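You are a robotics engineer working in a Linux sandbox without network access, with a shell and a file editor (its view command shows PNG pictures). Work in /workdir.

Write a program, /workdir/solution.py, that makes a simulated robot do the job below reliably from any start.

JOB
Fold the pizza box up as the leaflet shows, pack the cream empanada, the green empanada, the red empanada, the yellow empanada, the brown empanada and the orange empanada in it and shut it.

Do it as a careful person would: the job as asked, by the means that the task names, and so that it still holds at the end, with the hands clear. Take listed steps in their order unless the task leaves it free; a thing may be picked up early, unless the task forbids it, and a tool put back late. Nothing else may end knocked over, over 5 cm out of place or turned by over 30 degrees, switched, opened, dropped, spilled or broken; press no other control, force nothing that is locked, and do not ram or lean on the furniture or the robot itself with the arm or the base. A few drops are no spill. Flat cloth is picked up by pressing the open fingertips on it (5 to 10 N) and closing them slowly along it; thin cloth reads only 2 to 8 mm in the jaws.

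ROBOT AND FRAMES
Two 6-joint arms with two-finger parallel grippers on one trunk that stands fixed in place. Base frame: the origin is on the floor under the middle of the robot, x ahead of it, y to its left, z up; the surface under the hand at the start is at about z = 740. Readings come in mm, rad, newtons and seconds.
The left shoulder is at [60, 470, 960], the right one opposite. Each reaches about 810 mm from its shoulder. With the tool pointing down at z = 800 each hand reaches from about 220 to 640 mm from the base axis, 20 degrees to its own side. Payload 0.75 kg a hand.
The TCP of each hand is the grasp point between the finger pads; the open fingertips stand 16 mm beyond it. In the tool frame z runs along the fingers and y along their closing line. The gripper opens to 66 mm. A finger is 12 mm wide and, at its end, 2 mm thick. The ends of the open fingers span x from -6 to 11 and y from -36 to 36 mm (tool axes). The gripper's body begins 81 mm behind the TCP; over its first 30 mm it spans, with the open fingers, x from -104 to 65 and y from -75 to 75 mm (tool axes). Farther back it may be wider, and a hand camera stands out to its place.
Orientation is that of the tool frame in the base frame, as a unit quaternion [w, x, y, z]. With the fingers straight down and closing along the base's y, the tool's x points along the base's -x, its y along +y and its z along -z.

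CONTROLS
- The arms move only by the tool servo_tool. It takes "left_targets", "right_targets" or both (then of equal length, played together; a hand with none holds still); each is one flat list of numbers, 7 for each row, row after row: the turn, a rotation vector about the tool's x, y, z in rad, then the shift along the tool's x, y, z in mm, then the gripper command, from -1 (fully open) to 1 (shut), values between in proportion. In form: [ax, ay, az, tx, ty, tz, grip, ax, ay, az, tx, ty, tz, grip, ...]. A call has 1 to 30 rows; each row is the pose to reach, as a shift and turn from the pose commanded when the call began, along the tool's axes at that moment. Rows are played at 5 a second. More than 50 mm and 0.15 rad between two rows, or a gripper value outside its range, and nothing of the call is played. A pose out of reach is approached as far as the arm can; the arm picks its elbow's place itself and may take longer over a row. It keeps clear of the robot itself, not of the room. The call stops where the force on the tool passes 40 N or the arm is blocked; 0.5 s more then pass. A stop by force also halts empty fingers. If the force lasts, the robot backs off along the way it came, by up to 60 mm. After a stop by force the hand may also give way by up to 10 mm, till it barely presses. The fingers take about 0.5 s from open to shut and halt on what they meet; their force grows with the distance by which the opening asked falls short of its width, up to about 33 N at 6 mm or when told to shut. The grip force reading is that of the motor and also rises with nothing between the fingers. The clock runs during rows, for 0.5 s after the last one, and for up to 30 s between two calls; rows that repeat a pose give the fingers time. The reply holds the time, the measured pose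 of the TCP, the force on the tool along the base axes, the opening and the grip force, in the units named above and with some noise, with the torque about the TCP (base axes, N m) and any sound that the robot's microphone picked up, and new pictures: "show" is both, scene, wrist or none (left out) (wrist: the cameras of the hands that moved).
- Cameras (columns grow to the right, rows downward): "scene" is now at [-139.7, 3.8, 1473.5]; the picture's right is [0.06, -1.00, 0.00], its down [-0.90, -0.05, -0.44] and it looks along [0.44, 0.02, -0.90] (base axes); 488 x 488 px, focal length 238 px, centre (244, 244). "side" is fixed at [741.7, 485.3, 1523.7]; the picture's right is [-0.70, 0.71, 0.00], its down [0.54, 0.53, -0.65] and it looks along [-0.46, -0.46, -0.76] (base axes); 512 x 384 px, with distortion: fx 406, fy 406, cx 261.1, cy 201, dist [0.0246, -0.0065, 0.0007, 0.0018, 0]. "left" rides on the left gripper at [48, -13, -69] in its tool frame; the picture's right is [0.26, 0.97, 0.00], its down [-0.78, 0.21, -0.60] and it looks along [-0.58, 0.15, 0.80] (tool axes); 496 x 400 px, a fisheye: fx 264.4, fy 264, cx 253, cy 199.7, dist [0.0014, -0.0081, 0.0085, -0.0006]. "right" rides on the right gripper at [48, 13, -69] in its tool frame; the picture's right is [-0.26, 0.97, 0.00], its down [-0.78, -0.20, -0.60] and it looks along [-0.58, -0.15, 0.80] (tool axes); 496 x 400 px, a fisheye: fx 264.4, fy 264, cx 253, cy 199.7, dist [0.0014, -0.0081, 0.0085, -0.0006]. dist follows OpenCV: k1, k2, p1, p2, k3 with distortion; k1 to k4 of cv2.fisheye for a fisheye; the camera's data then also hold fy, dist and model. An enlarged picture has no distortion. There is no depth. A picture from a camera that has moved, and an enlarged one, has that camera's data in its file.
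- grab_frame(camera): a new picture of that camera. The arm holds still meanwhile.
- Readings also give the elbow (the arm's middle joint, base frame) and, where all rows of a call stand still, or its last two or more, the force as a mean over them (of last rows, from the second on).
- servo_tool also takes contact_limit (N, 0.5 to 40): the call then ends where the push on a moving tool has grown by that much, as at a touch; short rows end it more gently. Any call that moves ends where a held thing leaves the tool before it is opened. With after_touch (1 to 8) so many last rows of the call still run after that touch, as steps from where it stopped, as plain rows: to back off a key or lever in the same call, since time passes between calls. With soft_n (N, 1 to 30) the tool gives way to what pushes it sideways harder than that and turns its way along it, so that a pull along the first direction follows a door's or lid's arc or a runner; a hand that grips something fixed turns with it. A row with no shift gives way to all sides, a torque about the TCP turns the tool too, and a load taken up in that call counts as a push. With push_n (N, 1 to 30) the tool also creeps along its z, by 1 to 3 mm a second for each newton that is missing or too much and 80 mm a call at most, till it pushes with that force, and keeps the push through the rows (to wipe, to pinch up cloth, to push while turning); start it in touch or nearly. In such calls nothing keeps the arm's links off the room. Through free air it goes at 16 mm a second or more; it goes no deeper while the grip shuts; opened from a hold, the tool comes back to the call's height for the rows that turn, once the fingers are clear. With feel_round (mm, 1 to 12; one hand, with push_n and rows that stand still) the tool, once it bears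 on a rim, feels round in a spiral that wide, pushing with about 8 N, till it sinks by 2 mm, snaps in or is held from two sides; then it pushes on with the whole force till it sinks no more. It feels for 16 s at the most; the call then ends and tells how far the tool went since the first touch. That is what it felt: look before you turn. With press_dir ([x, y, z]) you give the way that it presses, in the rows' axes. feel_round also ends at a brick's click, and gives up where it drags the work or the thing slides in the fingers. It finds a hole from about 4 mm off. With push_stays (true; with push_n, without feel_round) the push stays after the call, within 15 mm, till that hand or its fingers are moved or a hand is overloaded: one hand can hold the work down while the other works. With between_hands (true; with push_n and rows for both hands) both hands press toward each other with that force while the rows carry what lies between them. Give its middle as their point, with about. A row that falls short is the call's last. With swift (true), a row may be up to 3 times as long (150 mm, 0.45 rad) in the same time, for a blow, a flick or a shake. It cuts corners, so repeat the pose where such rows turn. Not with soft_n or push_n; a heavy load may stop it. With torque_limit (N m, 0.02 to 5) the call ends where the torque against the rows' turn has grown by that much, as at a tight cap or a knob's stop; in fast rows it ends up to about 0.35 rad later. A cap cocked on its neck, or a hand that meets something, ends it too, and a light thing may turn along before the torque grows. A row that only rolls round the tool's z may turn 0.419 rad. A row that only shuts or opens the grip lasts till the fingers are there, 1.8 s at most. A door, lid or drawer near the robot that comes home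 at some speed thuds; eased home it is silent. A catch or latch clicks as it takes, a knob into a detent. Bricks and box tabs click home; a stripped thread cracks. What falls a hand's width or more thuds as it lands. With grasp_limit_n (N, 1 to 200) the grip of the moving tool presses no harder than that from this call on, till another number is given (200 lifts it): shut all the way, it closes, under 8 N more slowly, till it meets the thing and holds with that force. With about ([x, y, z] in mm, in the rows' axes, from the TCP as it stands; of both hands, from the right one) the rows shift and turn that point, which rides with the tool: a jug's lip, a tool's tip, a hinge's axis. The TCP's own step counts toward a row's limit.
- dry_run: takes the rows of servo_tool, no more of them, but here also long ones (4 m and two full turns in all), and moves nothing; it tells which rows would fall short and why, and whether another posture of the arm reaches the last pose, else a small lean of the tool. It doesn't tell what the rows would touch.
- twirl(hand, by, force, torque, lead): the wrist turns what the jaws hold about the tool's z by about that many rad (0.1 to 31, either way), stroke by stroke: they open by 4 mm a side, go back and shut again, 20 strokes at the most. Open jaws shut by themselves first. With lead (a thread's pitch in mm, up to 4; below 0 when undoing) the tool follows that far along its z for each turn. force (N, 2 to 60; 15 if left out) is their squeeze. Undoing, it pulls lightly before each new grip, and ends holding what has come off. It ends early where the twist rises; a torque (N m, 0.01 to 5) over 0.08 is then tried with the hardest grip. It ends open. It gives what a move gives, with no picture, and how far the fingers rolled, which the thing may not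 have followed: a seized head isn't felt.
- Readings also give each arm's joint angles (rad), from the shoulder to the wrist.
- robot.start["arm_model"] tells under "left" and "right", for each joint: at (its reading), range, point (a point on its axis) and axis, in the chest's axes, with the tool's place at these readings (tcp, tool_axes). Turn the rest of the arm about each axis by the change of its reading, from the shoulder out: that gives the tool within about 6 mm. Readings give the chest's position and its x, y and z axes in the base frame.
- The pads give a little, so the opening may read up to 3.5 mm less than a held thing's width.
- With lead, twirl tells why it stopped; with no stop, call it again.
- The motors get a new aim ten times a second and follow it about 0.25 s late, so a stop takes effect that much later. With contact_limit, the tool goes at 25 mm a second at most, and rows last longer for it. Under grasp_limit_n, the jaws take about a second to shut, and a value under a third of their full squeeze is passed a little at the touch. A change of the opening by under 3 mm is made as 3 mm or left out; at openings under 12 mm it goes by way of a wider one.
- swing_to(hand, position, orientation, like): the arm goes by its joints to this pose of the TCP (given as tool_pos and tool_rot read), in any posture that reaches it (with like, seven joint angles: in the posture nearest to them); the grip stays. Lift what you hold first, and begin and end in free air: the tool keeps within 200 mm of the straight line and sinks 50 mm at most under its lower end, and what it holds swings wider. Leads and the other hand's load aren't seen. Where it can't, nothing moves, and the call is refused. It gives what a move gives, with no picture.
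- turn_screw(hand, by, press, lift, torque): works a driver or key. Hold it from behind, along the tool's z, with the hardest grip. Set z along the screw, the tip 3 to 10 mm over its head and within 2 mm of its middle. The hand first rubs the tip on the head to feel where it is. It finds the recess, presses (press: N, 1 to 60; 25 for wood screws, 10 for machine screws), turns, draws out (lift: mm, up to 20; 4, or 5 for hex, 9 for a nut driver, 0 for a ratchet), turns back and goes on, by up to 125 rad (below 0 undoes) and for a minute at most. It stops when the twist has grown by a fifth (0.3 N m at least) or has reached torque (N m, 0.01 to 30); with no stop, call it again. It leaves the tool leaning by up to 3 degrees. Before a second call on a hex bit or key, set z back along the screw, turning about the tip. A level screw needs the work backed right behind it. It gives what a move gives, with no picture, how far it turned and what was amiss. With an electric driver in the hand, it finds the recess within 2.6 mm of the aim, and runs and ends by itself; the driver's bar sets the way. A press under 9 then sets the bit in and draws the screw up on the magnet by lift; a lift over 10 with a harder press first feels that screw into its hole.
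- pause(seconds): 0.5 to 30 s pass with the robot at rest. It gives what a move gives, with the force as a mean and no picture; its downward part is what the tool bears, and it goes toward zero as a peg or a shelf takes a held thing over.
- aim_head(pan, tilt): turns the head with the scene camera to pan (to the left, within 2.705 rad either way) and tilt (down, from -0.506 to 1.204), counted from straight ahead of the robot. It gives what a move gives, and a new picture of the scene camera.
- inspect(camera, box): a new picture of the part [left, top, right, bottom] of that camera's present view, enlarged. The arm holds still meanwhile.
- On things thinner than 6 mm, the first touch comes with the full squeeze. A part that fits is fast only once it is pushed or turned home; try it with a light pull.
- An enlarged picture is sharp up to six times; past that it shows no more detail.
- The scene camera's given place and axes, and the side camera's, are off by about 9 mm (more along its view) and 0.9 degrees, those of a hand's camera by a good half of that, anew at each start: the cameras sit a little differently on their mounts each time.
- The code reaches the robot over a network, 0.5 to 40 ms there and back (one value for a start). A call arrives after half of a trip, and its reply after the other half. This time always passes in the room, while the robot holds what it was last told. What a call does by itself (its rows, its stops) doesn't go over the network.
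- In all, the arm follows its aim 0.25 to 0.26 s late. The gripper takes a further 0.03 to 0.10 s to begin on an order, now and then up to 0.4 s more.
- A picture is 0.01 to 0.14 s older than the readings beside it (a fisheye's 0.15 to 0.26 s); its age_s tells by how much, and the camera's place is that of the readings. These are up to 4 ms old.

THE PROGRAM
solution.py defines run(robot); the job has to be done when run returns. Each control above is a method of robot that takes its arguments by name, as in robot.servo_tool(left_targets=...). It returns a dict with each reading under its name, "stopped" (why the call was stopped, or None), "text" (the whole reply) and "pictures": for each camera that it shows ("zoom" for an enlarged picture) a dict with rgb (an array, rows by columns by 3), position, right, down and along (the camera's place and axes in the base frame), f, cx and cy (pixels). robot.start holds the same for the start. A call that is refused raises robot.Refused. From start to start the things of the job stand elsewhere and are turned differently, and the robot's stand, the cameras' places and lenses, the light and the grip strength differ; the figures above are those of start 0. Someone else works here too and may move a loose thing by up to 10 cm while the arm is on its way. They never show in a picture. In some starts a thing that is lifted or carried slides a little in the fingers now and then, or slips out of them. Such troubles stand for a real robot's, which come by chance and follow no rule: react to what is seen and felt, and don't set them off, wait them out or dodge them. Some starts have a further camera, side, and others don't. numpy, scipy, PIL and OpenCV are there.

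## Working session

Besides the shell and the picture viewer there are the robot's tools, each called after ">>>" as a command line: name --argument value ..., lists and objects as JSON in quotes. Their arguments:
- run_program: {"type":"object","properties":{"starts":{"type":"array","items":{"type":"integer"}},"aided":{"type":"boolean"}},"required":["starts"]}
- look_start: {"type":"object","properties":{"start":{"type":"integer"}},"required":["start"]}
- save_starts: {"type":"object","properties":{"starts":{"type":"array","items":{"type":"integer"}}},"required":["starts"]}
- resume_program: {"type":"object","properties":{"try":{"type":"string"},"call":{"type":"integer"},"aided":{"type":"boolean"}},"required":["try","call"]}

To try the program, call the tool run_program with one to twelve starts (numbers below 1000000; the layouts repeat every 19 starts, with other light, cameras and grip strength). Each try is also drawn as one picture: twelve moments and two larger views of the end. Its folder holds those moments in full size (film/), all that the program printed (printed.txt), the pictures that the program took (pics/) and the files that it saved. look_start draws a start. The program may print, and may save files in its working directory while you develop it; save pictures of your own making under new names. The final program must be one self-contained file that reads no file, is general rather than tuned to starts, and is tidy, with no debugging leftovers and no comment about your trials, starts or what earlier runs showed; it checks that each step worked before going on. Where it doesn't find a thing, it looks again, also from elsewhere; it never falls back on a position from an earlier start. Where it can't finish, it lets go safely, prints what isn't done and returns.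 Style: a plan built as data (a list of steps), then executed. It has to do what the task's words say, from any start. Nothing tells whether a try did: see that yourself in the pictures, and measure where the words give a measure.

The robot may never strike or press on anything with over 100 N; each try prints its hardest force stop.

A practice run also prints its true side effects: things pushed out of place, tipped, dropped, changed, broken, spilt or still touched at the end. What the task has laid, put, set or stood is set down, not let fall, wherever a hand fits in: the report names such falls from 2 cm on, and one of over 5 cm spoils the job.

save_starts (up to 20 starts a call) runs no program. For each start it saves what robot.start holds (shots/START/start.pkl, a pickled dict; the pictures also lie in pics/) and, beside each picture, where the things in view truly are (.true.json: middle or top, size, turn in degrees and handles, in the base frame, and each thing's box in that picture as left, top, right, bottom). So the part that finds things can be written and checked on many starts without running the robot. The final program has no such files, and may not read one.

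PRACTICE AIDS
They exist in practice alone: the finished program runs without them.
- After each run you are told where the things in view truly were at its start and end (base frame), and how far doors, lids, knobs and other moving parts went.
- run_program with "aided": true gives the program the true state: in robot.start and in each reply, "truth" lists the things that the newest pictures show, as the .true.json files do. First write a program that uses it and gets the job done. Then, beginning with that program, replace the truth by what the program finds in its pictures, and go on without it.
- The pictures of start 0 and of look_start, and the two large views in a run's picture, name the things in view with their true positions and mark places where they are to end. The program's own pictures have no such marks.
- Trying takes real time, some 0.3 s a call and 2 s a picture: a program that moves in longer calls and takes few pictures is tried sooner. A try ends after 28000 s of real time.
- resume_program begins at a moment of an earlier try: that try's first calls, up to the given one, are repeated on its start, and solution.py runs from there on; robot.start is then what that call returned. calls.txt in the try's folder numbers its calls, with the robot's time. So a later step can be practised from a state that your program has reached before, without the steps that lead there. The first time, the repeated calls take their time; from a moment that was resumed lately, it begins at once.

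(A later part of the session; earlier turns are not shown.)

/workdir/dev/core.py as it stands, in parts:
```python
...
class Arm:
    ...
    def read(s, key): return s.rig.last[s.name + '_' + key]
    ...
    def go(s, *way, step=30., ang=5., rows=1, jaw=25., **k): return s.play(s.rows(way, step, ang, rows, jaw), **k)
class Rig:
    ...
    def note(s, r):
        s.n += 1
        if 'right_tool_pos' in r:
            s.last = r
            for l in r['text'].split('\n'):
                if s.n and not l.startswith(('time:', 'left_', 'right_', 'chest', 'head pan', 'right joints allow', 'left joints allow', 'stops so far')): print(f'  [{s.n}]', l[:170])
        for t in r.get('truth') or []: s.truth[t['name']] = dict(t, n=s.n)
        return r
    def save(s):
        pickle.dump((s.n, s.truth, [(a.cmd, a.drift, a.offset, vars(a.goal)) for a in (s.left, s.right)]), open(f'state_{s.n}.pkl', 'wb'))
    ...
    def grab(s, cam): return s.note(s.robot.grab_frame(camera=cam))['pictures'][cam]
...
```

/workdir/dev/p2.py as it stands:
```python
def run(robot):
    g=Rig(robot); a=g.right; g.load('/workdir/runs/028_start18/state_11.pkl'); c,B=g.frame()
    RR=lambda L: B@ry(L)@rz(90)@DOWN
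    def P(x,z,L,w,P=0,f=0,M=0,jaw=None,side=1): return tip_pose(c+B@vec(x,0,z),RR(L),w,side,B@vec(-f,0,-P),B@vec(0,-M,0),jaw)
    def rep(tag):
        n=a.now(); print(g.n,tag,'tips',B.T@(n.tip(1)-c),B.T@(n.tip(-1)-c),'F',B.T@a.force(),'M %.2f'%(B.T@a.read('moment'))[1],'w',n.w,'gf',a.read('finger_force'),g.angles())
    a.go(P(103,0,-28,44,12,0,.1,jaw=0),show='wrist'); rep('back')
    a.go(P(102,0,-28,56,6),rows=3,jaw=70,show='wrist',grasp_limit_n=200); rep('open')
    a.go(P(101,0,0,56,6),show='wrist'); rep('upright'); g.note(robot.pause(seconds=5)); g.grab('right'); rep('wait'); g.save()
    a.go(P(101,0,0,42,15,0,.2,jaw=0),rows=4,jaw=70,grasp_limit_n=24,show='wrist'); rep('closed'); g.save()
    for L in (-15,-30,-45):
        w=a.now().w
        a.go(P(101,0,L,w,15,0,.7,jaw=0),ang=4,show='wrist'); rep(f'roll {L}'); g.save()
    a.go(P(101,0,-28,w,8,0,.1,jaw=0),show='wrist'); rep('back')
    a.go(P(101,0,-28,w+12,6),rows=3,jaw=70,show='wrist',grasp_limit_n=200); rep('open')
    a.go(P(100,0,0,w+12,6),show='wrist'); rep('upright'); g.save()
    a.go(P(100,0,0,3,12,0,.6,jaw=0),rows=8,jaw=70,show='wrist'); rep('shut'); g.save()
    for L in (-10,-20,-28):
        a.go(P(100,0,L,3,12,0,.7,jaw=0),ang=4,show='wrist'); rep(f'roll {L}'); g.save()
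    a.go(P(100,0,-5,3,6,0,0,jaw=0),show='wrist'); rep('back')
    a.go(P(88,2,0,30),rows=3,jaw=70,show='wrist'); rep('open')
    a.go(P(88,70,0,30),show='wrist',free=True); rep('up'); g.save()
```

```bash
cd /workdir; head -8 runs/029_start18/printed.txt | cut -c1-200; ls runs/029_start18/pics | grep png | tr '\n' ' '; python3 - <<'E'
import glob
from PIL import Image
fs=sorted(glob.glob('/workdir/runs/029_start18/pics/*right.png'))[:8]
M=Image.new('RGB',(4*330,2*266))
for i,f in enumerate(fs): M.paste(Image.open(f).resize((330,266)),((i%4)*330,(i//4)*266))
M.save('/workdir/tmp/m.png')
E
```

```text
12 back tips [116.7  -2.5   5.1] [123.8  -2.5   8.9] F [-1.5 -0.3  0.5] M -0.02 w 8.1 gf 0.1 ([370.0, -316.0, 742.0], 172.0, 12) {'left side': 15.6}
13 open tips [103.8  -1.    2.3] [153.1  -1.4  28.7] F [-0.4 -0.2  3.7] M 0.07 w 55.9 gf 0.0 ([361.0, -315.0, 741.0], 172.0, 13) {'left side': 8.3}
14 upright tips [102.6   1.5   2.3] [158.8   1.7   2.9] F [-1.2 -0.2  7.5] M 0.12 w 56.2 gf 0.0 ([361.0, -315.0, 742.0], 172.0, 14) {'left side': 10.5}
16 wait tips [102.5   1.5   2.3] [158.7   1.7   2.9] F [-1.4 -0.1  6.1] M 0.08 w 56.2 gf 0.0 ([361.0, -315.0, 742.0], 172.0, 16) {'left side': 10.5}
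17 closed tips [113.4  -0.3   3.9] [137.8  -0.6   4.3] F [6.6 2.3 8.5] M 0.21 w 24.4 gf 15.5 ([360.0, -317.0, 742.0], 173.0, 17) {'left side': 9.9}
18 roll -15 tips [110.4  -4.3   0.3] [110.4  -4.3   0.3] F [ 3.3 -0.1  2.2] M 0.03 w 0.0 gf 17.9 ([351.0, -318.0, 750.0], 173.0, 18) {'front wall': 0.6, 'left side': 5.0, 'back wall': 1.4}
19 roll -30 tips [101.   -6.6   0.3] [101.   -6.6   0.3] F [4.5 1.4 3.6] M -0.02 w 0.0 gf 18.1 ([341.0, -324.0, 750.0], 176.0, 19) {'front wall': 0.6, 'left side': 4.7, 'back wall': 1.4}
20 roll -45 tips [101.5  -7.1  -0.1] [101.5  -7.1  -0.1] F [-2.3 -1.8 15.9] M -0.08 w 0.0 gf 18.1 ([341.0, -324.0, 750.0], 176.0, 20) {'front wall': 0.7, 'left side': 4.7, 'back wall': 1.4}
014_right.png 015_right.png 017_right.png 018_right.png 021_right.png 022_right.png 023_right.png 024_right.png 025_right.png 027_right.png 028_right.png 029_right.png 030_right.png 032_right.png 033_right.png 034_right.png 035_right.png 037_right.png 038_right.png 
```

View /workdir/tmp/m.png

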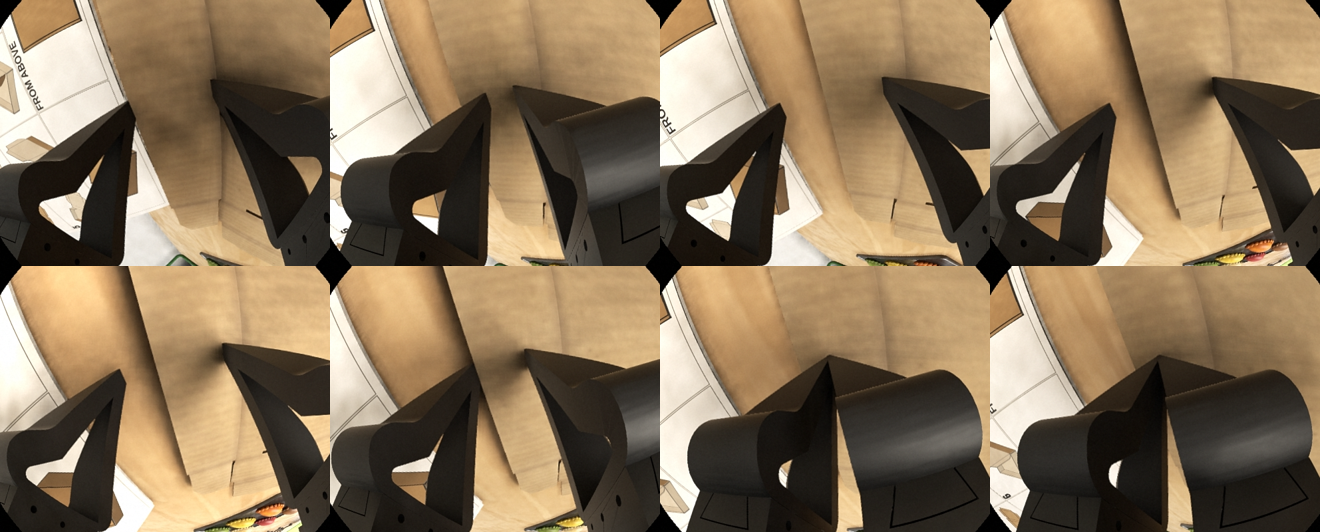

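```bash
cd /workdir; python3 - <<'E'
s=open('dev/p2.py').read()
a=s.index("    a.go(P(103,0,-28")
s=s[:a]+'''    a.go(P(103.5,0,-46,60,15,0,0),rows=2,jaw=70,show='wrist',grasp_limit_n=200); rep('open')
    a.go(P(100,0,-46,60,3,0,0),P(90,15,-40,60),P(90,40,0,60),show='wrist',free=True); rep('up'); g.note(robot.pause(seconds=10)); g.grab('right'); rep('wait'); g.save()
'''
open('dev/p3.py','w').write(s)
E
cat dev/core.py dev/p3.py > solution.py
```

```text
(no output)
```

>>> resume_program --try "028_start18" --call 11 --aided true

```text
start 18: the program ran to its end; ended at 31 s after 4 calls; force stops 0; side effects: none; picture: runs/030_start18/film.png
truly, at the start (base frame, mm): pizza box middle [383.0, -314.0, 741.0], turned 170.0 degrees; empanada middle [460.0, 176.0, 754.0], turned 134.0 degrees; pizza box inside top [383.0, -316.0, 743.0], turned 170.0 degrees; empanada middle [524.0, 101.0, 754.0], turned 124.0 degrees; empanada middle [401.0, 126.0, 754.0], turned 127.0 degrees; empanada middle [465.0, 50.0, 754.0], turned 137.0 degrees; empanada middle [341.0, 75.0, 754.0], turned 135.0 degrees; empanada middle [405.0, 0.0, 754.0], turned 126.0 degrees; baking sheet middle [434.0, 89.0, 744.0], turned 130.0 degrees; pizza box front wall middle [405.0, -185.0, 741.0], turned to -0.0 degrees (shut 90.0, open 0.0); pizza box right front ear middle [282.0, -162.0, 741.0], turned to -0.0 degrees (shut 90.0, open 0.0); pizza box right side middle [259.0, -293.0, 741.0], turned to 0.0 degrees (shut 90.0, open 0.0); pizza box wall top middle [410.0, -158.0, 741.0], turned to 0.0 degrees (shut 90.0, open 0.0); pizza box inner wall middle [414.0, -132.0, 741.0], turned to 0.0 degrees (shut 90.0, open 0.0); pizza box left front ear middle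 [529.0, -205.0, 741.0], turned to -0.0 degrees (shut 90.0, open 0.0); pizza box left side middle [507.0, -336.0, 741.0], turned to 0.0 degrees (shut 90.0, open 0.0)
truly, at the end (base frame, mm): pizza box middle [364.0, -317.0, 742.0], turned 172.0 degrees; empanada middle [460.0, 176.0, 754.0], turned 134.0 degrees; pizza box inside top [363.0, -319.0, 743.0], turned 172.0 degrees; empanada middle [524.0, 101.0, 754.0], turned 124.0 degrees; empanada middle [401.0, 126.0, 754.0], turned 127.0 degrees; empanada middle [465.0, 50.0, 754.0], turned 137.0 degrees; empanada middle [341.0, 75.0, 754.0], turned 135.0 degrees; empanada middle [405.0, 0.0, 754.0], turned 126.0 degrees; pizza box left side middle [487.0, -335.0, 750.0], turned to 19.6 degrees (shut 90.0, open 0.0); pizza box left front ear middle [505.0, -203.0, 750.0], turned to 0.2 degrees (shut 90.0, open 0.0); pizza box left back ear middle [469.0, -464.0, 750.0], turned to 0.1 degrees (shut 90.0, open 0.0); pizza box leaflet middle [673.0, -359.0, 873.0], turned -95.0 degrees; pizza box front wall middle [382.0, -188.0, 742.0], turned to 0.2 degrees (shut 90.0, open 0.0); pizza box back wall middle [346.0, -447.0, 742.0], turned to 0.0 degrees (shut 90.0, open 0.0); pizza box wall top middle [386.0, -161.0, 742.0], turned to -0.0 degrees (shut 90.0, open 0.0); pizza box inner wall middle [389.0, -134.0, 742.0], turned to -0.0 degrees (shut 90.0, open 0.0)
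truly, parts that move: pizza box front wall turns from 90 (shut) to 0 (open) degrees: -0 at the start, -0 to 0.2 on the way, 0.2 at the end; pizza box right front ear turns from 90 (shut) to 0 (open) degrees: -0 at the start, -0 to -0 on the way, -0 at the end; pizza box right side turns from 90 (shut) to 0 (open) degrees: 0 at the start, 0 to 0 on the way, 0 at the end; pizza box wall top turns from 90 (shut) to 0 (open) degrees: 0 at the start, 0 to 0 on the way, -0 at the end; pizza box inner wall turns from 90 (shut) to 0 (open) degrees: 0 at the start, 0 to 0 on the way, -0 at the end; pizza box left front ear turns from 90 (shut) to 0 (open) degrees: -0 at the start, -0 to 0.2 on the way, 0.2 at the end; pizza box left side turns from 90 (shut) to 0 (open) degrees: 0 at the start, 0 to 48.2 on the way, 19.6 at the end; pizza box left back ear turns from 90 (shut) to 0 (open) degrees: 0.1 at the start, 0.1 to 0.1 on the way, 0.1 at the end
12 open tips [100.6  -2.    0.9] [141.5  -2.1  42.7] F [2.2 2.9 6.6] M -0.05 w 58.5 gf 0.1 ([369.0, -316.0, 741.0], 172.0, 12) {'left side': 19.6}
13 up tips [91.   0.2 40.3] [150.6  -0.   40.3] F [-3.5 -2.3  1. ] M -0.04 w 59.6 gf 0.0 ([364.0, -317.0, 742.0], 172.0, 13) {'left side': 19.6}
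15 wait tips [90.8  0.6 40.4] [150.4   0.4  40.4] F [-4.2 -1.1  0.7] M -0.04 w 59.6 gf 0.0 ([364.0, -317.0, 742.0], 172.0, 15) {'left side': 19.6}
```

```bash
cd /workdir && ls && cat dev/core.py
```

```text
dev
pics
runs
shots
solution.py
start0
tmp
import numpy as np, pickle, cv2, time, os
from scipy.spatial.transform import Rotation as Rot
np.set_printoptions(precision=1, suppress=True, linewidth=170)
X, Y, Z = np.eye(3)
DOWN = np.diag([-1., 1., -1.])
def vec(*v): return np.array(v, float)
def unit(v): return np.asarray(v, float) / np.linalg.norm(v)
def expr(v): return Rot.from_rotvec(np.asarray(v, float)).as_matrix()
def logr(R): return Rot.from_matrix(R).as_rotvec()
def turn(axis, deg): return expr(unit(axis) * np.radians(deg))
def rx(d): return turn(X, d)
def ry(d): return turn(Y, d)
def rz(d): return turn(Z, d)
def q2r(q): return Rot.from_quat([q[1], q[2], q[3], q[0]]).as_matrix()
def r2q(R):
    q = Rot.from_matrix(R).as_quat(); return [float(q[3]), float(q[0]), float(q[1]), float(q[2])]
JOINTS = [0, 1, 3, 4, 5, 6]
SPRING = vec(68, 330, 190, 70, 80, 25)
STICK = vec(3.7, 11.3, 9.5, 5, 3, 8) / 1000
SAG = vec(0, 36, 20, 50, 45, 0) / 1000
NO_LOAD = np.zeros(6)
class Pose:
    """TCP place and turn, opening, jaw order, and the wrench (about the TCP) the hand is to exert."""
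    def __init__(s, p, R, w, load=NO_LOAD, jaw=None):
        s.p, s.R, s.w, s.load = np.array(p, float), R, w, load
        s.jaw = w if jaw is None else jaw
    def tip(s, side=0): return s.p + s.R @ vec(0, side * s.w / 2, 16)
def tip_pose(tip, R, w, side=0, force=(0, 0, 0), moment=(0, 0, 0), jaw=None):
    arm = R @ vec(0, side * w / 2, 16); force = np.array(force, float)
    return Pose(tip - arm, R, w, np.r_[force, np.cross(arm / 1000, force) + moment], jaw)
def blend(a, b, t):
    return Pose(a.p + (b.p - a.p) * t, a.R @ expr(logr(a.R.T @ b.R) * t), a.w + (b.w - a.w) * t, a.load + (b.load - a.load) * t, a.jaw + (b.jaw - a.jaw) * t)
class Arm:
    def __init__(s, rig, name):
        s.rig, s.name = rig, name
        m = rig.robot.start['arm_model'][name] if 'arm_model' in rig.robot.start else pickle.load(open('/workdir/shots/0/start.pkl', 'rb'))['arm_model'][name]
        chest = np.array(rig.robot.start['chest position'])
        s.axes = [unit(m['axis'][j]) for j in JOINTS]; s.points = [chest + m['point'][j] for j in JOINTS]
        s.q0 = np.array(m['at'])[JOINTS]; s.limits = np.array(m['range'])[JOINTS]
        s.tcp = chest + m['tcp']; s.frame = Rot.from_matrix(np.array(m['tool_axes']).T).as_matrix()
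        s.drift = np.zeros(6); s.offset = np.zeros(6); s.goal = s.now(); s.sync()
    def read(s, key): return s.rig.last[s.name + '_' + key]
    def q(s): return np.array(s.read('joint angles'))[JOINTS]
    def force(s): return np.array(s.read('wrist_force'))
    def now(s): return Pose(s.read('tool_pos'), q2r(s.read('tool_rot')), s.read('width'))
    def kin(s, q):
        R, t, cols = np.eye(3), np.zeros(3), []
        for axis, point, angle in zip(s.axes, s.points, q - s.q0):
            a, p = R @ axis, R @ point + t
            Q = expr(a * angle); R, t = Q @ R, Q @ (t - p) + p; cols.append((a, p))
        tcp = R @ s.tcp + t
        return tcp, R @ s.frame, np.array([np.r_[np.cross(a, tcp - p) / 1000, a] for a, p in cols]).T
    def solve(s, pose, q):
        for _ in range(30):
            p, R, J = s.kin(q); e = np.r_[(pose.p - p) / 1000, logr(pose.R @ R.T)]
            if np.abs(e).max() < 5e-5: break
            d = J.T @ np.linalg.solve(J @ J.T + 1e-6 * np.eye(6), e)
            q = q + d * min(1, .4 / np.abs(d).max())
        return q, J, np.abs(e).max() < 1e-3
    def sync(s):
        now = s.now(); s.cmd = (now.p + s.offset[:3] * 1000, expr(s.offset[3:]) @ now.R)
    def swing(s, pose, **k):
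        s.rig.note(s.rig.robot.swing_to(hand=s.name, position=[float(v) for v in pose.p], orientation=r2q(pose.R), **k))
        s.cmd = (pose.p, pose.R); s.goal = Pose(pose.p, pose.R, s.goal.w, jaw=s.goal.jaw); s.drift = np.zeros(6)
    def play(s, poses, free=False, press=None, **k):
        q = s.solve(s.goal, s.q())[0]
        for i in range(0, len(poses), 30):
            p0, R0 = s.cmd; flat = []
            for pose in poses[i:i + 30]:
                q1, J, _ = s.solve(pose, q)
                s.drift = np.clip(s.drift + (q1 - q) / .002, -1, 1); q = q1
                s.offset = J @ (STICK * s.drift + SAG * J[2] + J.T @ pose.load / SPRING)
                p, R = pose.p + s.offset[:3] * 1000, expr(s.offset[3:]) @ pose.R
                flat += [*logr(R0.T @ R), *(R0.T @ (p - p0)), np.clip(1 - pose.jaw / 33, -1, 1)]
            if press is not None: k['press_dir'] = [float(v) for v in R0.T @ unit(press)]; k['push_n'] = float(np.linalg.norm(press))
            r = s.rig.note(s.rig.robot.servo_tool(**{s.name + '_targets': [float(v) for v in flat]}, **k))
            s.cmd, s.goal = (p, R), pose
            if 'commanded pose is now the measured' in r['text']:
                s.offset = np.zeros(6); s.sync(); s.goal = s.now(); s.goal.jaw = pose.jaw
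            if r['stopped']: return r
        if free: s.sync()
        return r
    def rows(s, way, step=30., ang=5., rows=1, jaw=25.):
        out, a = [], s.goal
        for b in way:
            n = int(np.ceil(max(rows, np.linalg.norm(b.p - a.p) / step, np.degrees(np.linalg.norm(logr(a.R.T @ b.R))) / ang, abs(b.jaw - a.jaw) / jaw, np.linalg.norm(b.load - a.load) / 10)))
            out += [blend(a, b, (i + 1) / n) for i in range(n)]; a = b
        return out
    def go(s, *way, step=30., ang=5., rows=1, jaw=25., **k): return s.play(s.rows(way, step, ang, rows, jaw), **k)
class Rig:
    def __init__(s, robot):
        s.robot = robot; s.last = robot.start; s.n = -1; s.truth = {}; s.note(robot.start)
        s.left, s.right = Arm(s, 'left'), Arm(s, 'right')
    def note(s, r):
        s.n += 1
        if 'right_tool_pos' in r:
            s.last = r
            for l in r['text'].split('\n'):
                if s.n and not l.startswith(('time:', 'left_', 'right_', 'chest', 'head pan', 'right joints allow', 'left joints allow', 'stops so far')): print(f'  [{s.n}]', l[:170])
        for t in r.get('truth') or []: s.truth[t['name']] = dict(t, n=s.n)
        return r
    def save(s):
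        pickle.dump((s.n, s.truth, [(a.cmd, a.drift, a.offset, vars(a.goal)) for a in (s.left, s.right)]), open(f'state_{s.n}.pkl', 'wb'))
    def load(s, f):
        s.n, s.truth, A = pickle.load(open(f, 'rb'))
        for a, (a.cmd, a.drift, a.offset, g) in zip((s.left, s.right), A): a.goal = Pose(g['p'], g['R'], g['w'], g['load'], g['jaw'])
    def grab(s, cam): return s.note(s.robot.grab_frame(camera=cam))['pictures'][cam]
    def head(s, pan, tilt): return s.note(s.robot.aim_head(pan=pan, tilt=tilt))['pictures']['scene']
    def angles(s):
        b = s.truth.get('pizza box')
        return str(b and (b['centre'], b['yaw'], b['n'])) + ' ' + str({k[10:]: v['now'] if v['n'] == s.n else (v['now'], v['n']) for k, v in s.truth.items() if 'now' in v and abs(v['now']) > .5})
    def frame(s):
        b = s.truth['pizza box']; return vec(*b['centre'][:2], 743), rz(b['yaw'] - 180)
```

```bash
cd /workdir && cat dev/p1.py && echo ------- && cat dev/p3.py && cat dev/m.py && ls runs | tail -5 && ls runs/030_start18
```

```text
def run(robot):
    g=Rig(robot); a=g.right; c,B=g.frame()
    g.left.swing(Pose([330,400,1050],DOWN,66))
    RR=lambda L: B@ry(L)@rz(90)@DOWN
    def P(x,z,L,w,P=0,f=0,M=0,jaw=None,side=1): return tip_pose(c+B@vec(x,0,z),RR(L),w,side,B@vec(-f,0,-P),B@vec(0,-M,0),jaw)
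    def rep(tag):
        n=a.now(); print(g.n,tag,'tips',B.T@(n.tip(1)-c),B.T@(n.tip(-1)-c),'F',B.T@a.force(),'M %.2f'%(B.T@a.read('moment'))[1],'w',n.w,'gf',a.read('finger_force'),g.angles())
    a.swing(P(94,120,0,66))
    a.go(P(94,10,2.8,62),free=True,show='wrist'); rep('above')
    a.go(P(94,0,2.8,62),P(94,0,2.8,62,28,4),step=4,show='wrist'); rep('down'); g.save()
    a.go(P(94,0,2.8,55,30,8,jaw=0),rows=5,jaw=70,grasp_limit_n=24,show='wrist'); rep('closed'); g.save()
    for L in (-7,-15,-22,-30,-38,-46):
        a.go(P(94,0,L,55,30,8,min(.7,-L*.04),jaw=0),ang=2.5,show='wrist'); rep(f'roll {L}'); g.save()
        if a.now().w<35: break
-------
def run(robot):
    g=Rig(robot); a=g.right; g.load('/workdir/runs/028_start18/state_11.pkl'); c,B=g.frame()
    RR=lambda L: B@ry(L)@rz(90)@DOWN
    def P(x,z,L,w,P=0,f=0,M=0,jaw=None,side=1): return tip_pose(c+B@vec(x,0,z),RR(L),w,side,B@vec(-f,0,-P),B@vec(0,-M,0),jaw)
    def rep(tag):
        n=a.now(); print(g.n,tag,'tips',B.T@(n.tip(1)-c),B.T@(n.tip(-1)-c),'F',B.T@a.force(),'M %.2f'%(B.T@a.read('moment'))[1],'w',n.w,'gf',a.read('finger_force'),g.angles())
    a.go(P(103.5,0,-46,60,15,0,0),rows=2,jaw=70,show='wrist',grasp_limit_n=200); rep('open')
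    a.go(P(100,0,-46,60,3,0,0),P(90,15,-40,60),P(90,40,0,60),show='wrist',free=True); rep('up'); g.note(robot.pause(seconds=10)); g.grab('right'); rep('wait'); g.save()
#!/usr/bin/env python3
"""m.py RUN [cols] name name ... -> tmp/m.png montage"""
import sys,glob,os,numpy as np
from PIL import Image,ImageDraw
a=sys.argv[1:]
run=sorted(glob.glob(f'/workdir/runs/{a[0]}*'))[-1] if a[0]!='last' else sorted(glob.glob('/workdir/runs/*'))[-1]
cols=int(a[1]); S=int(a[2]); fs=[]
for n in a[3:]:
    fs+=sorted(glob.glob(f'{run}/pics/{n}*.png')) or sorted(glob.glob(f'{run}/{n}'))
rows=(len(fs)+cols-1)//cols
M=Image.new('RGB',(cols*S,rows*S))
for i,f in enumerate(fs):
    im=Image.open(f).convert('RGB'); k=S/max(im.size); im=im.resize((int(im.width*k),int(im.height*k)),Image.LANCZOS)
    ImageDraw.Draw(im).text((3,3),os.path.basename(f)[:-4],fill=(255,0,255))
    M.paste(im,((i%cols)*S,(i//cols)*S))
M.save('/workdir/tmp/m.png'); print(run,len(fs))
026_start37
027_start18
028_start18
029_start18
030_start18
calls.txt
film
film.png
pics
printed.txt
solution.py
state_15.pkl
```

View /workdir/runs/030_start18/film.png

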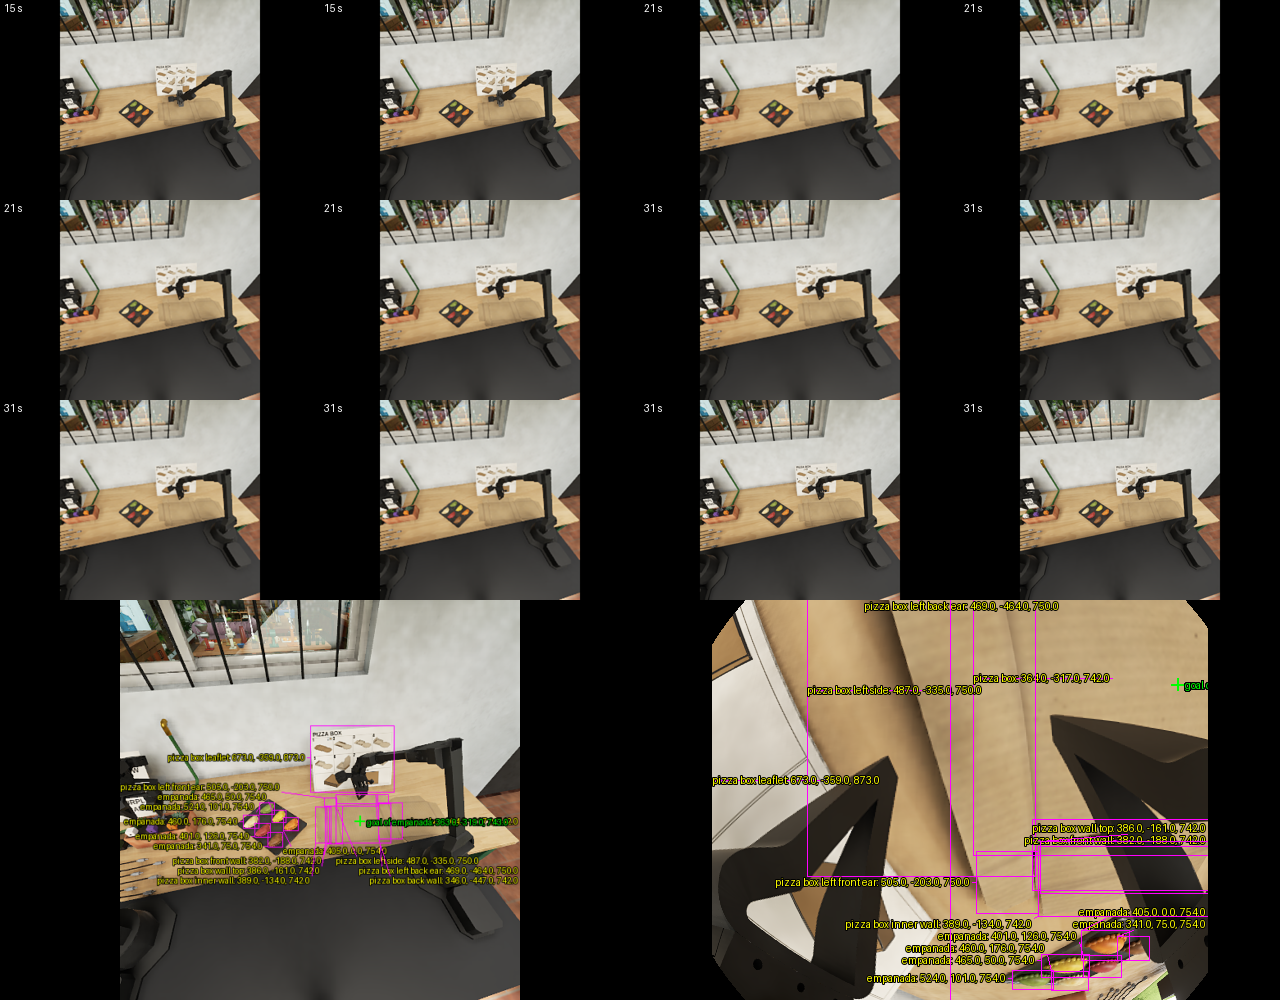

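View /workdir/tmp/top.png

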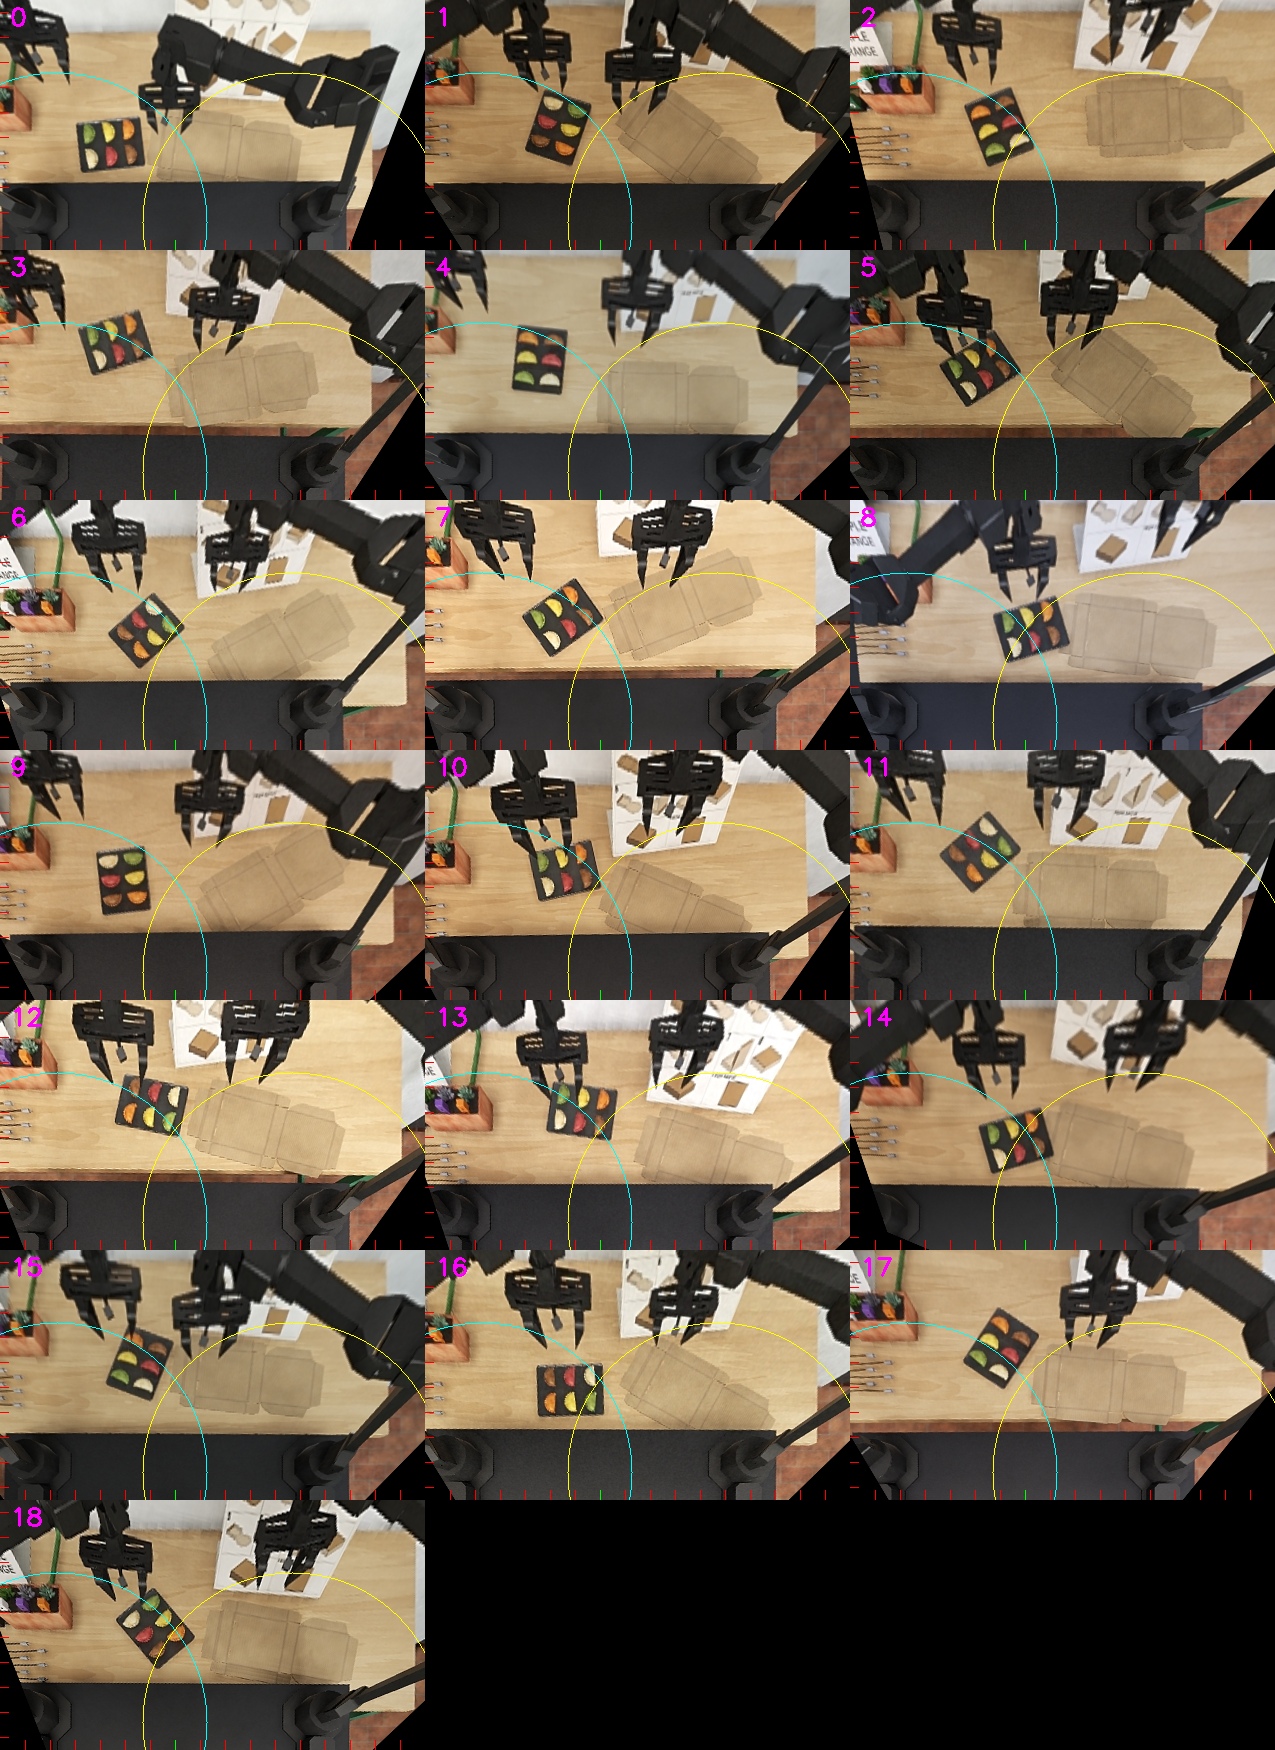

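```bash
cd /workdir && cat runs/028_start18/printed.txt | cut -c1-260; cat runs/030_start18/printed.txt | cut -c1-260; ls tmp
```

```text
3 above tips [91.6  0.1  7.9] [153.7   0.3   4.6] F [-4.6 -1.8  0.6] M -0.00 w 62.2 gf 0.0 ([383.0, -314.0, 741.0], 170.0, 3) {}
4 down tips [94.7 -0.5  0.1] [156.   -0.4  -3.1] F [ 2.8 -0.2 25.6] M 0.75 w 61.4 gf 0.1 ([383.0, -314.0, 741.0], 170.0, 4) {}
5 closed tips [94.5 -0.9  0.2] [139.5  -1.1  -2.2] F [ 9.9  1.8 18.4] M 0.40 w 45.1 gf 19.1 ([374.0, -314.0, 741.0], 171.0, 5) {'left side': 0.9}
6 roll -7 tips [92.6 -1.5  0.3] [136.7  -1.5   5.1] F [10.3  1.1 21.1] M 0.62 w 44.4 gf 19.4 ([371.0, -315.0, 741.0], 171.0, 6) {'left side': 10.1}
7 roll -15 tips [92.4 -2.   0.6] [135.4  -2.1  11.4] F [ 9.   1.1 21.8] M 0.67 w 44.4 gf 19.4 ([371.0, -315.0, 741.0], 171.0, 7) {'left side': 17.8}
8 roll -22 tips [92.1 -2.6  0.8] [133.5  -2.8  16.7] F [ 9.9  1.2 18.1] M 0.52 w 44.4 gf 19.4 ([371.0, -315.0, 741.0], 171.0, 8) {'left side': 24.8}
9 roll -30 tips [92.1 -3.   0.8] [130.9  -3.3  22.4] F [ 5.4 -0.2 20.2] M 0.52 w 44.4 gf 20.1 ([371.0, -315.0, 741.0], 171.0, 9) {'left side': 32.6}
10 roll -38 tips [92.8 -3.5  1.5] [127.6  -3.9  28. ] F [ 0.2 -3.9 26.8] M 0.58 w 43.7 gf 19.7 ([371.0, -315.0, 741.0], 171.0, 10) {'left side': 40.7}
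11 roll -46 tips [92.5 -4.   1.8] [123.5  -4.5  32.5] F [ 1.3 -3.9 33.4] M 0.54 w 43.7 gf 19.4 ([371.0, -315.0, 741.0], 171.0, 11) {'left side': 48.2}
12 open tips [100.6  -2.    0.9] [141.5  -2.1  42.7] F [2.2 2.9 6.6] M -0.05 w 58.5 gf 0.1 ([369.0, -316.0, 741.0], 172.0, 12) {'left side': 19.6}
13 up tips [91.   0.2 40.3] [150.6  -0.   40.3] F [-3.5 -2.3  1. ] M -0.04 w 59.6 gf 0.0 ([364.0, -317.0, 742.0], 172.0, 13) {'left side': 19.6}
15 wait tips [90.8  0.6 40.4] [150.4   0.4  40.4] F [-4.2 -1.1  0.7] M -0.04 w 59.6 gf 0.0 ([364.0, -317.0, 742.0], 172.0, 15) {'left side': 19.6}
a.png
all0.png
all1.png
b.png
f2.py
f3.py
f4.py
m.png
r_010_zoom.png
r_011_zoom.png
rect.py
top.png
topview.py
```

```bash
cd /workdir && ls runs; ls runs/00[1-4]*/pics | head -50; cat dev/lib0.py | head -80
```

```text
002_start18
003_start18
004_start18
005_start18
006_start18
007_start18
008_start18
009_start18
010_start18
011_start18
012_start0
013_start0
014_start0
015_start0
016_start0
017_start18
018_start0
019_start0
020_start0
021_start0
022_start0
023_start18
024_start18
025_start18
026_start18
026_start37
027_start18
028_start18
029_start18
030_start18
runs/002_start18/pics:
000_left.json
000_left.png
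000_right.json
000_right.png
000_scene.json
000_scene.png
000_side.json
000_side.png
003_scene.json
003_scene.png
004_zoom.json
004_zoom.png
005_zoom.json
005_zoom.png
006_zoom.json
006_zoom.png
007_zoom.json
007_zoom.png
008_zoom.json
008_zoom.png
009_zoom.json
009_zoom.png
010_zoom.json
010_zoom.png
011_zoom.json
011_zoom.png

runs/003_start18/pics:
000_left.json
000_left.png
000_right.json
000_right.png
000_scene.json
000_scene.png
000_side.json
000_side.png
003_scene.json
003_scene.png
004_right.json
004_right.png
005_zoom.json
005_zoom.png
006_right.json
006_right.png
007_zoom.json
007_zoom.png
008_side.json
008_side.png
024_right.json
import numpy as np, pickle, cv2, time, os
from scipy.spatial.transform import Rotation as Rot
from PIL import Image
np.set_printoptions(precision=1, suppress=True, linewidth=160)
DOWN = np.array([[-1., 0, 0], [0, 1, 0], [0, 0, -1]])
def rv(v): return Rot.from_rotvec(np.asarray(v, float)).as_matrix()
def rz(d): return rv([0, 0, np.radians(d)])
def rx(d): return rv([np.radians(d), 0, 0])
def ry(d): return rv([0, np.radians(d), 0])
def logr(R): return Rot.from_matrix(R).as_rotvec()
def q2r(q): return Rot.from_quat([q[1], q[2], q[3], q[0]]).as_matrix()
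def r2q(R):
    q = Rot.from_matrix(R).as_quat(); return [float(q[3]), float(q[0]), float(q[1]), float(q[2])]
def gw(w): return float(np.clip(1 - w / 33., -1, 1))
def project(p, P):
    d = np.asarray(P, float) - p['position']; x = d @ p['right']; y = d @ p['down']; z = d @ p['along']
    if p.get('model') == 'fisheye':
        r = np.hypot(x, y) + 1e-9; t = np.arctan2(r, z); k = p['dist']
        s = t * (1 + k[0] * t**2 + k[1] * t**4 + k[2] * t**6 + k[3] * t**8) / r
        return np.stack([p['cx'] + p['f'] * x * s, p['cy'] + p['fy'] * y * s], -1)
    return np.stack([p['cx'] + p['f'] * x / z, p['cy'] + p['f'] * y / z], -1)
class Dev:
    def __init__(s, robot):
        s.r = robot; s.last = robot.start; s.cmd = {}; s.w = {'left': 66., 'right': 66.}; s.n = 0; s.truth = {}
        s.note(robot.start); s.n = 0
    def note(s, r):
        s.n += 1
        if 'right_tool_pos' in r:
            s.last = r
            for l in r['text'].split('\n'):
                if not l.startswith(('time:', 'left_', 'right_', 'chest', 'head pan', 'right joints allow', 'left joints allow', 'stops so far')): print(f'  [{s.n}]', l)
        for t in r.get('truth') or []:
            s.truth[t['name']] = dict(t, n=s.n)
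        return r
    def save(s):
        pickle.dump((s.cmd, s.w, s.n, s.truth), open(f'state_{s.n}.pkl', 'wb'))
    def load(s, f):
        s.cmd, s.w, s.n, s.truth = pickle.load(open(f, 'rb'))
    def meas(s, h): return np.array(s.last[h + '_tool_pos']), q2r(s.last[h + '_tool_rot'])
    def swing(s, h, p, R, **k):
        s.note(s.r.swing_to(hand=h, position=[float(v) for v in p], orientation=r2q(R), **k)); s.cmd[h] = (np.array(p, float), R)
    def rows(s, h, poses, **k):
        r = None
        for i in range(0, len(poses), 30):
            p0, R0 = s.cmd[h]; flat = []
            for p, R, w in poses[i:i + 30]:
                flat += list(logr(R0.T @ R)) + list(R0.T @ (p - p0)) + [gw(w)]
            r = s.note(s.r.servo_tool(**{h + '_targets': [float(v) for v in flat]}, **k))
            s.cmd[h] = (np.array(p, float), R); s.w[h] = w
            if r['stopped']: print('STOPPED', r['stopped']); break
        return r
    def path(s, h, way, step=25., ang=.1, wstep=20., **k):
        p0, R0 = s.cmd[h]; w0 = s.w[h]; out = []
        for p, R, w in way:
            p = p0 if p is None else np.array(p, float); R = R0 if R is None else R; w = w0 if w is None else w
            d = logr(R0.T @ R)
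            n = int(max(1, np.ceil(np.linalg.norm(p - p0) / step), np.ceil(np.linalg.norm(d) / ang), np.ceil(abs(w - w0) / wstep)))
            for i in range(1, n + 1): out.append((p0 + (p - p0) * i / n, R0 @ rv(d * i / n), w0 + (w - w0) * i / n))
            p0, R0, w0 = p, R, w
        return s.rows(h, out, **k)
    def go(s, h, p=None, R=None, w=None, **k): return s.path(h, [(p, R, w)], **k)
    def show(s, h, tag=''):
        p, R = s.meas(h); c, C = s.cmd[h]; L = s.last
        snd = []
        print(f'{s.n} {tag} t={L["time"]} cmd', c, 'meas-cmd', p - c, 'rot', np.degrees(logr(R @ C.T)), 'F', L[h + '_wrist_force'], 'w', L[h + '_width'], 'gf', L[h + '_finger_force'], *snd)
    def scene(s):
        r = s.note(s.r.grab_frame(camera='scene')); s.sc = r['pictures']['scene']; return s.sc
    def head(s, pan, tilt):
        r = s.note(s.r.aim_head(pan=pan, tilt=tilt)); s.sc = r['pictures']['scene']; return s.sc
    def zoom(s, cam, pic, P, half):
        u, v = project(pic, P); H, W = pic['rgb'].shape[:2]
        u = np.clip(u, half, W - half); v = np.clip(v, half, H - half)
        return s.note(s.r.inspect(camera=cam, box=[int(u - half), int(v - half), int(u + half), int(v + half)]))['pictures']['zoom']
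    def angles(s):
        b = s.truth.get('pizza box')
        print('   truth', b and (b['centre'], b['yaw'], b['tilt'], b['n']), {k[10:]: (v['now'], v['n']) for k, v in s.truth.items() if 'now' in v and abs(v['now']) > .5})
class Box:
    def __init__(s, d):
        s.d = d; s.up()
    def up(s):
```

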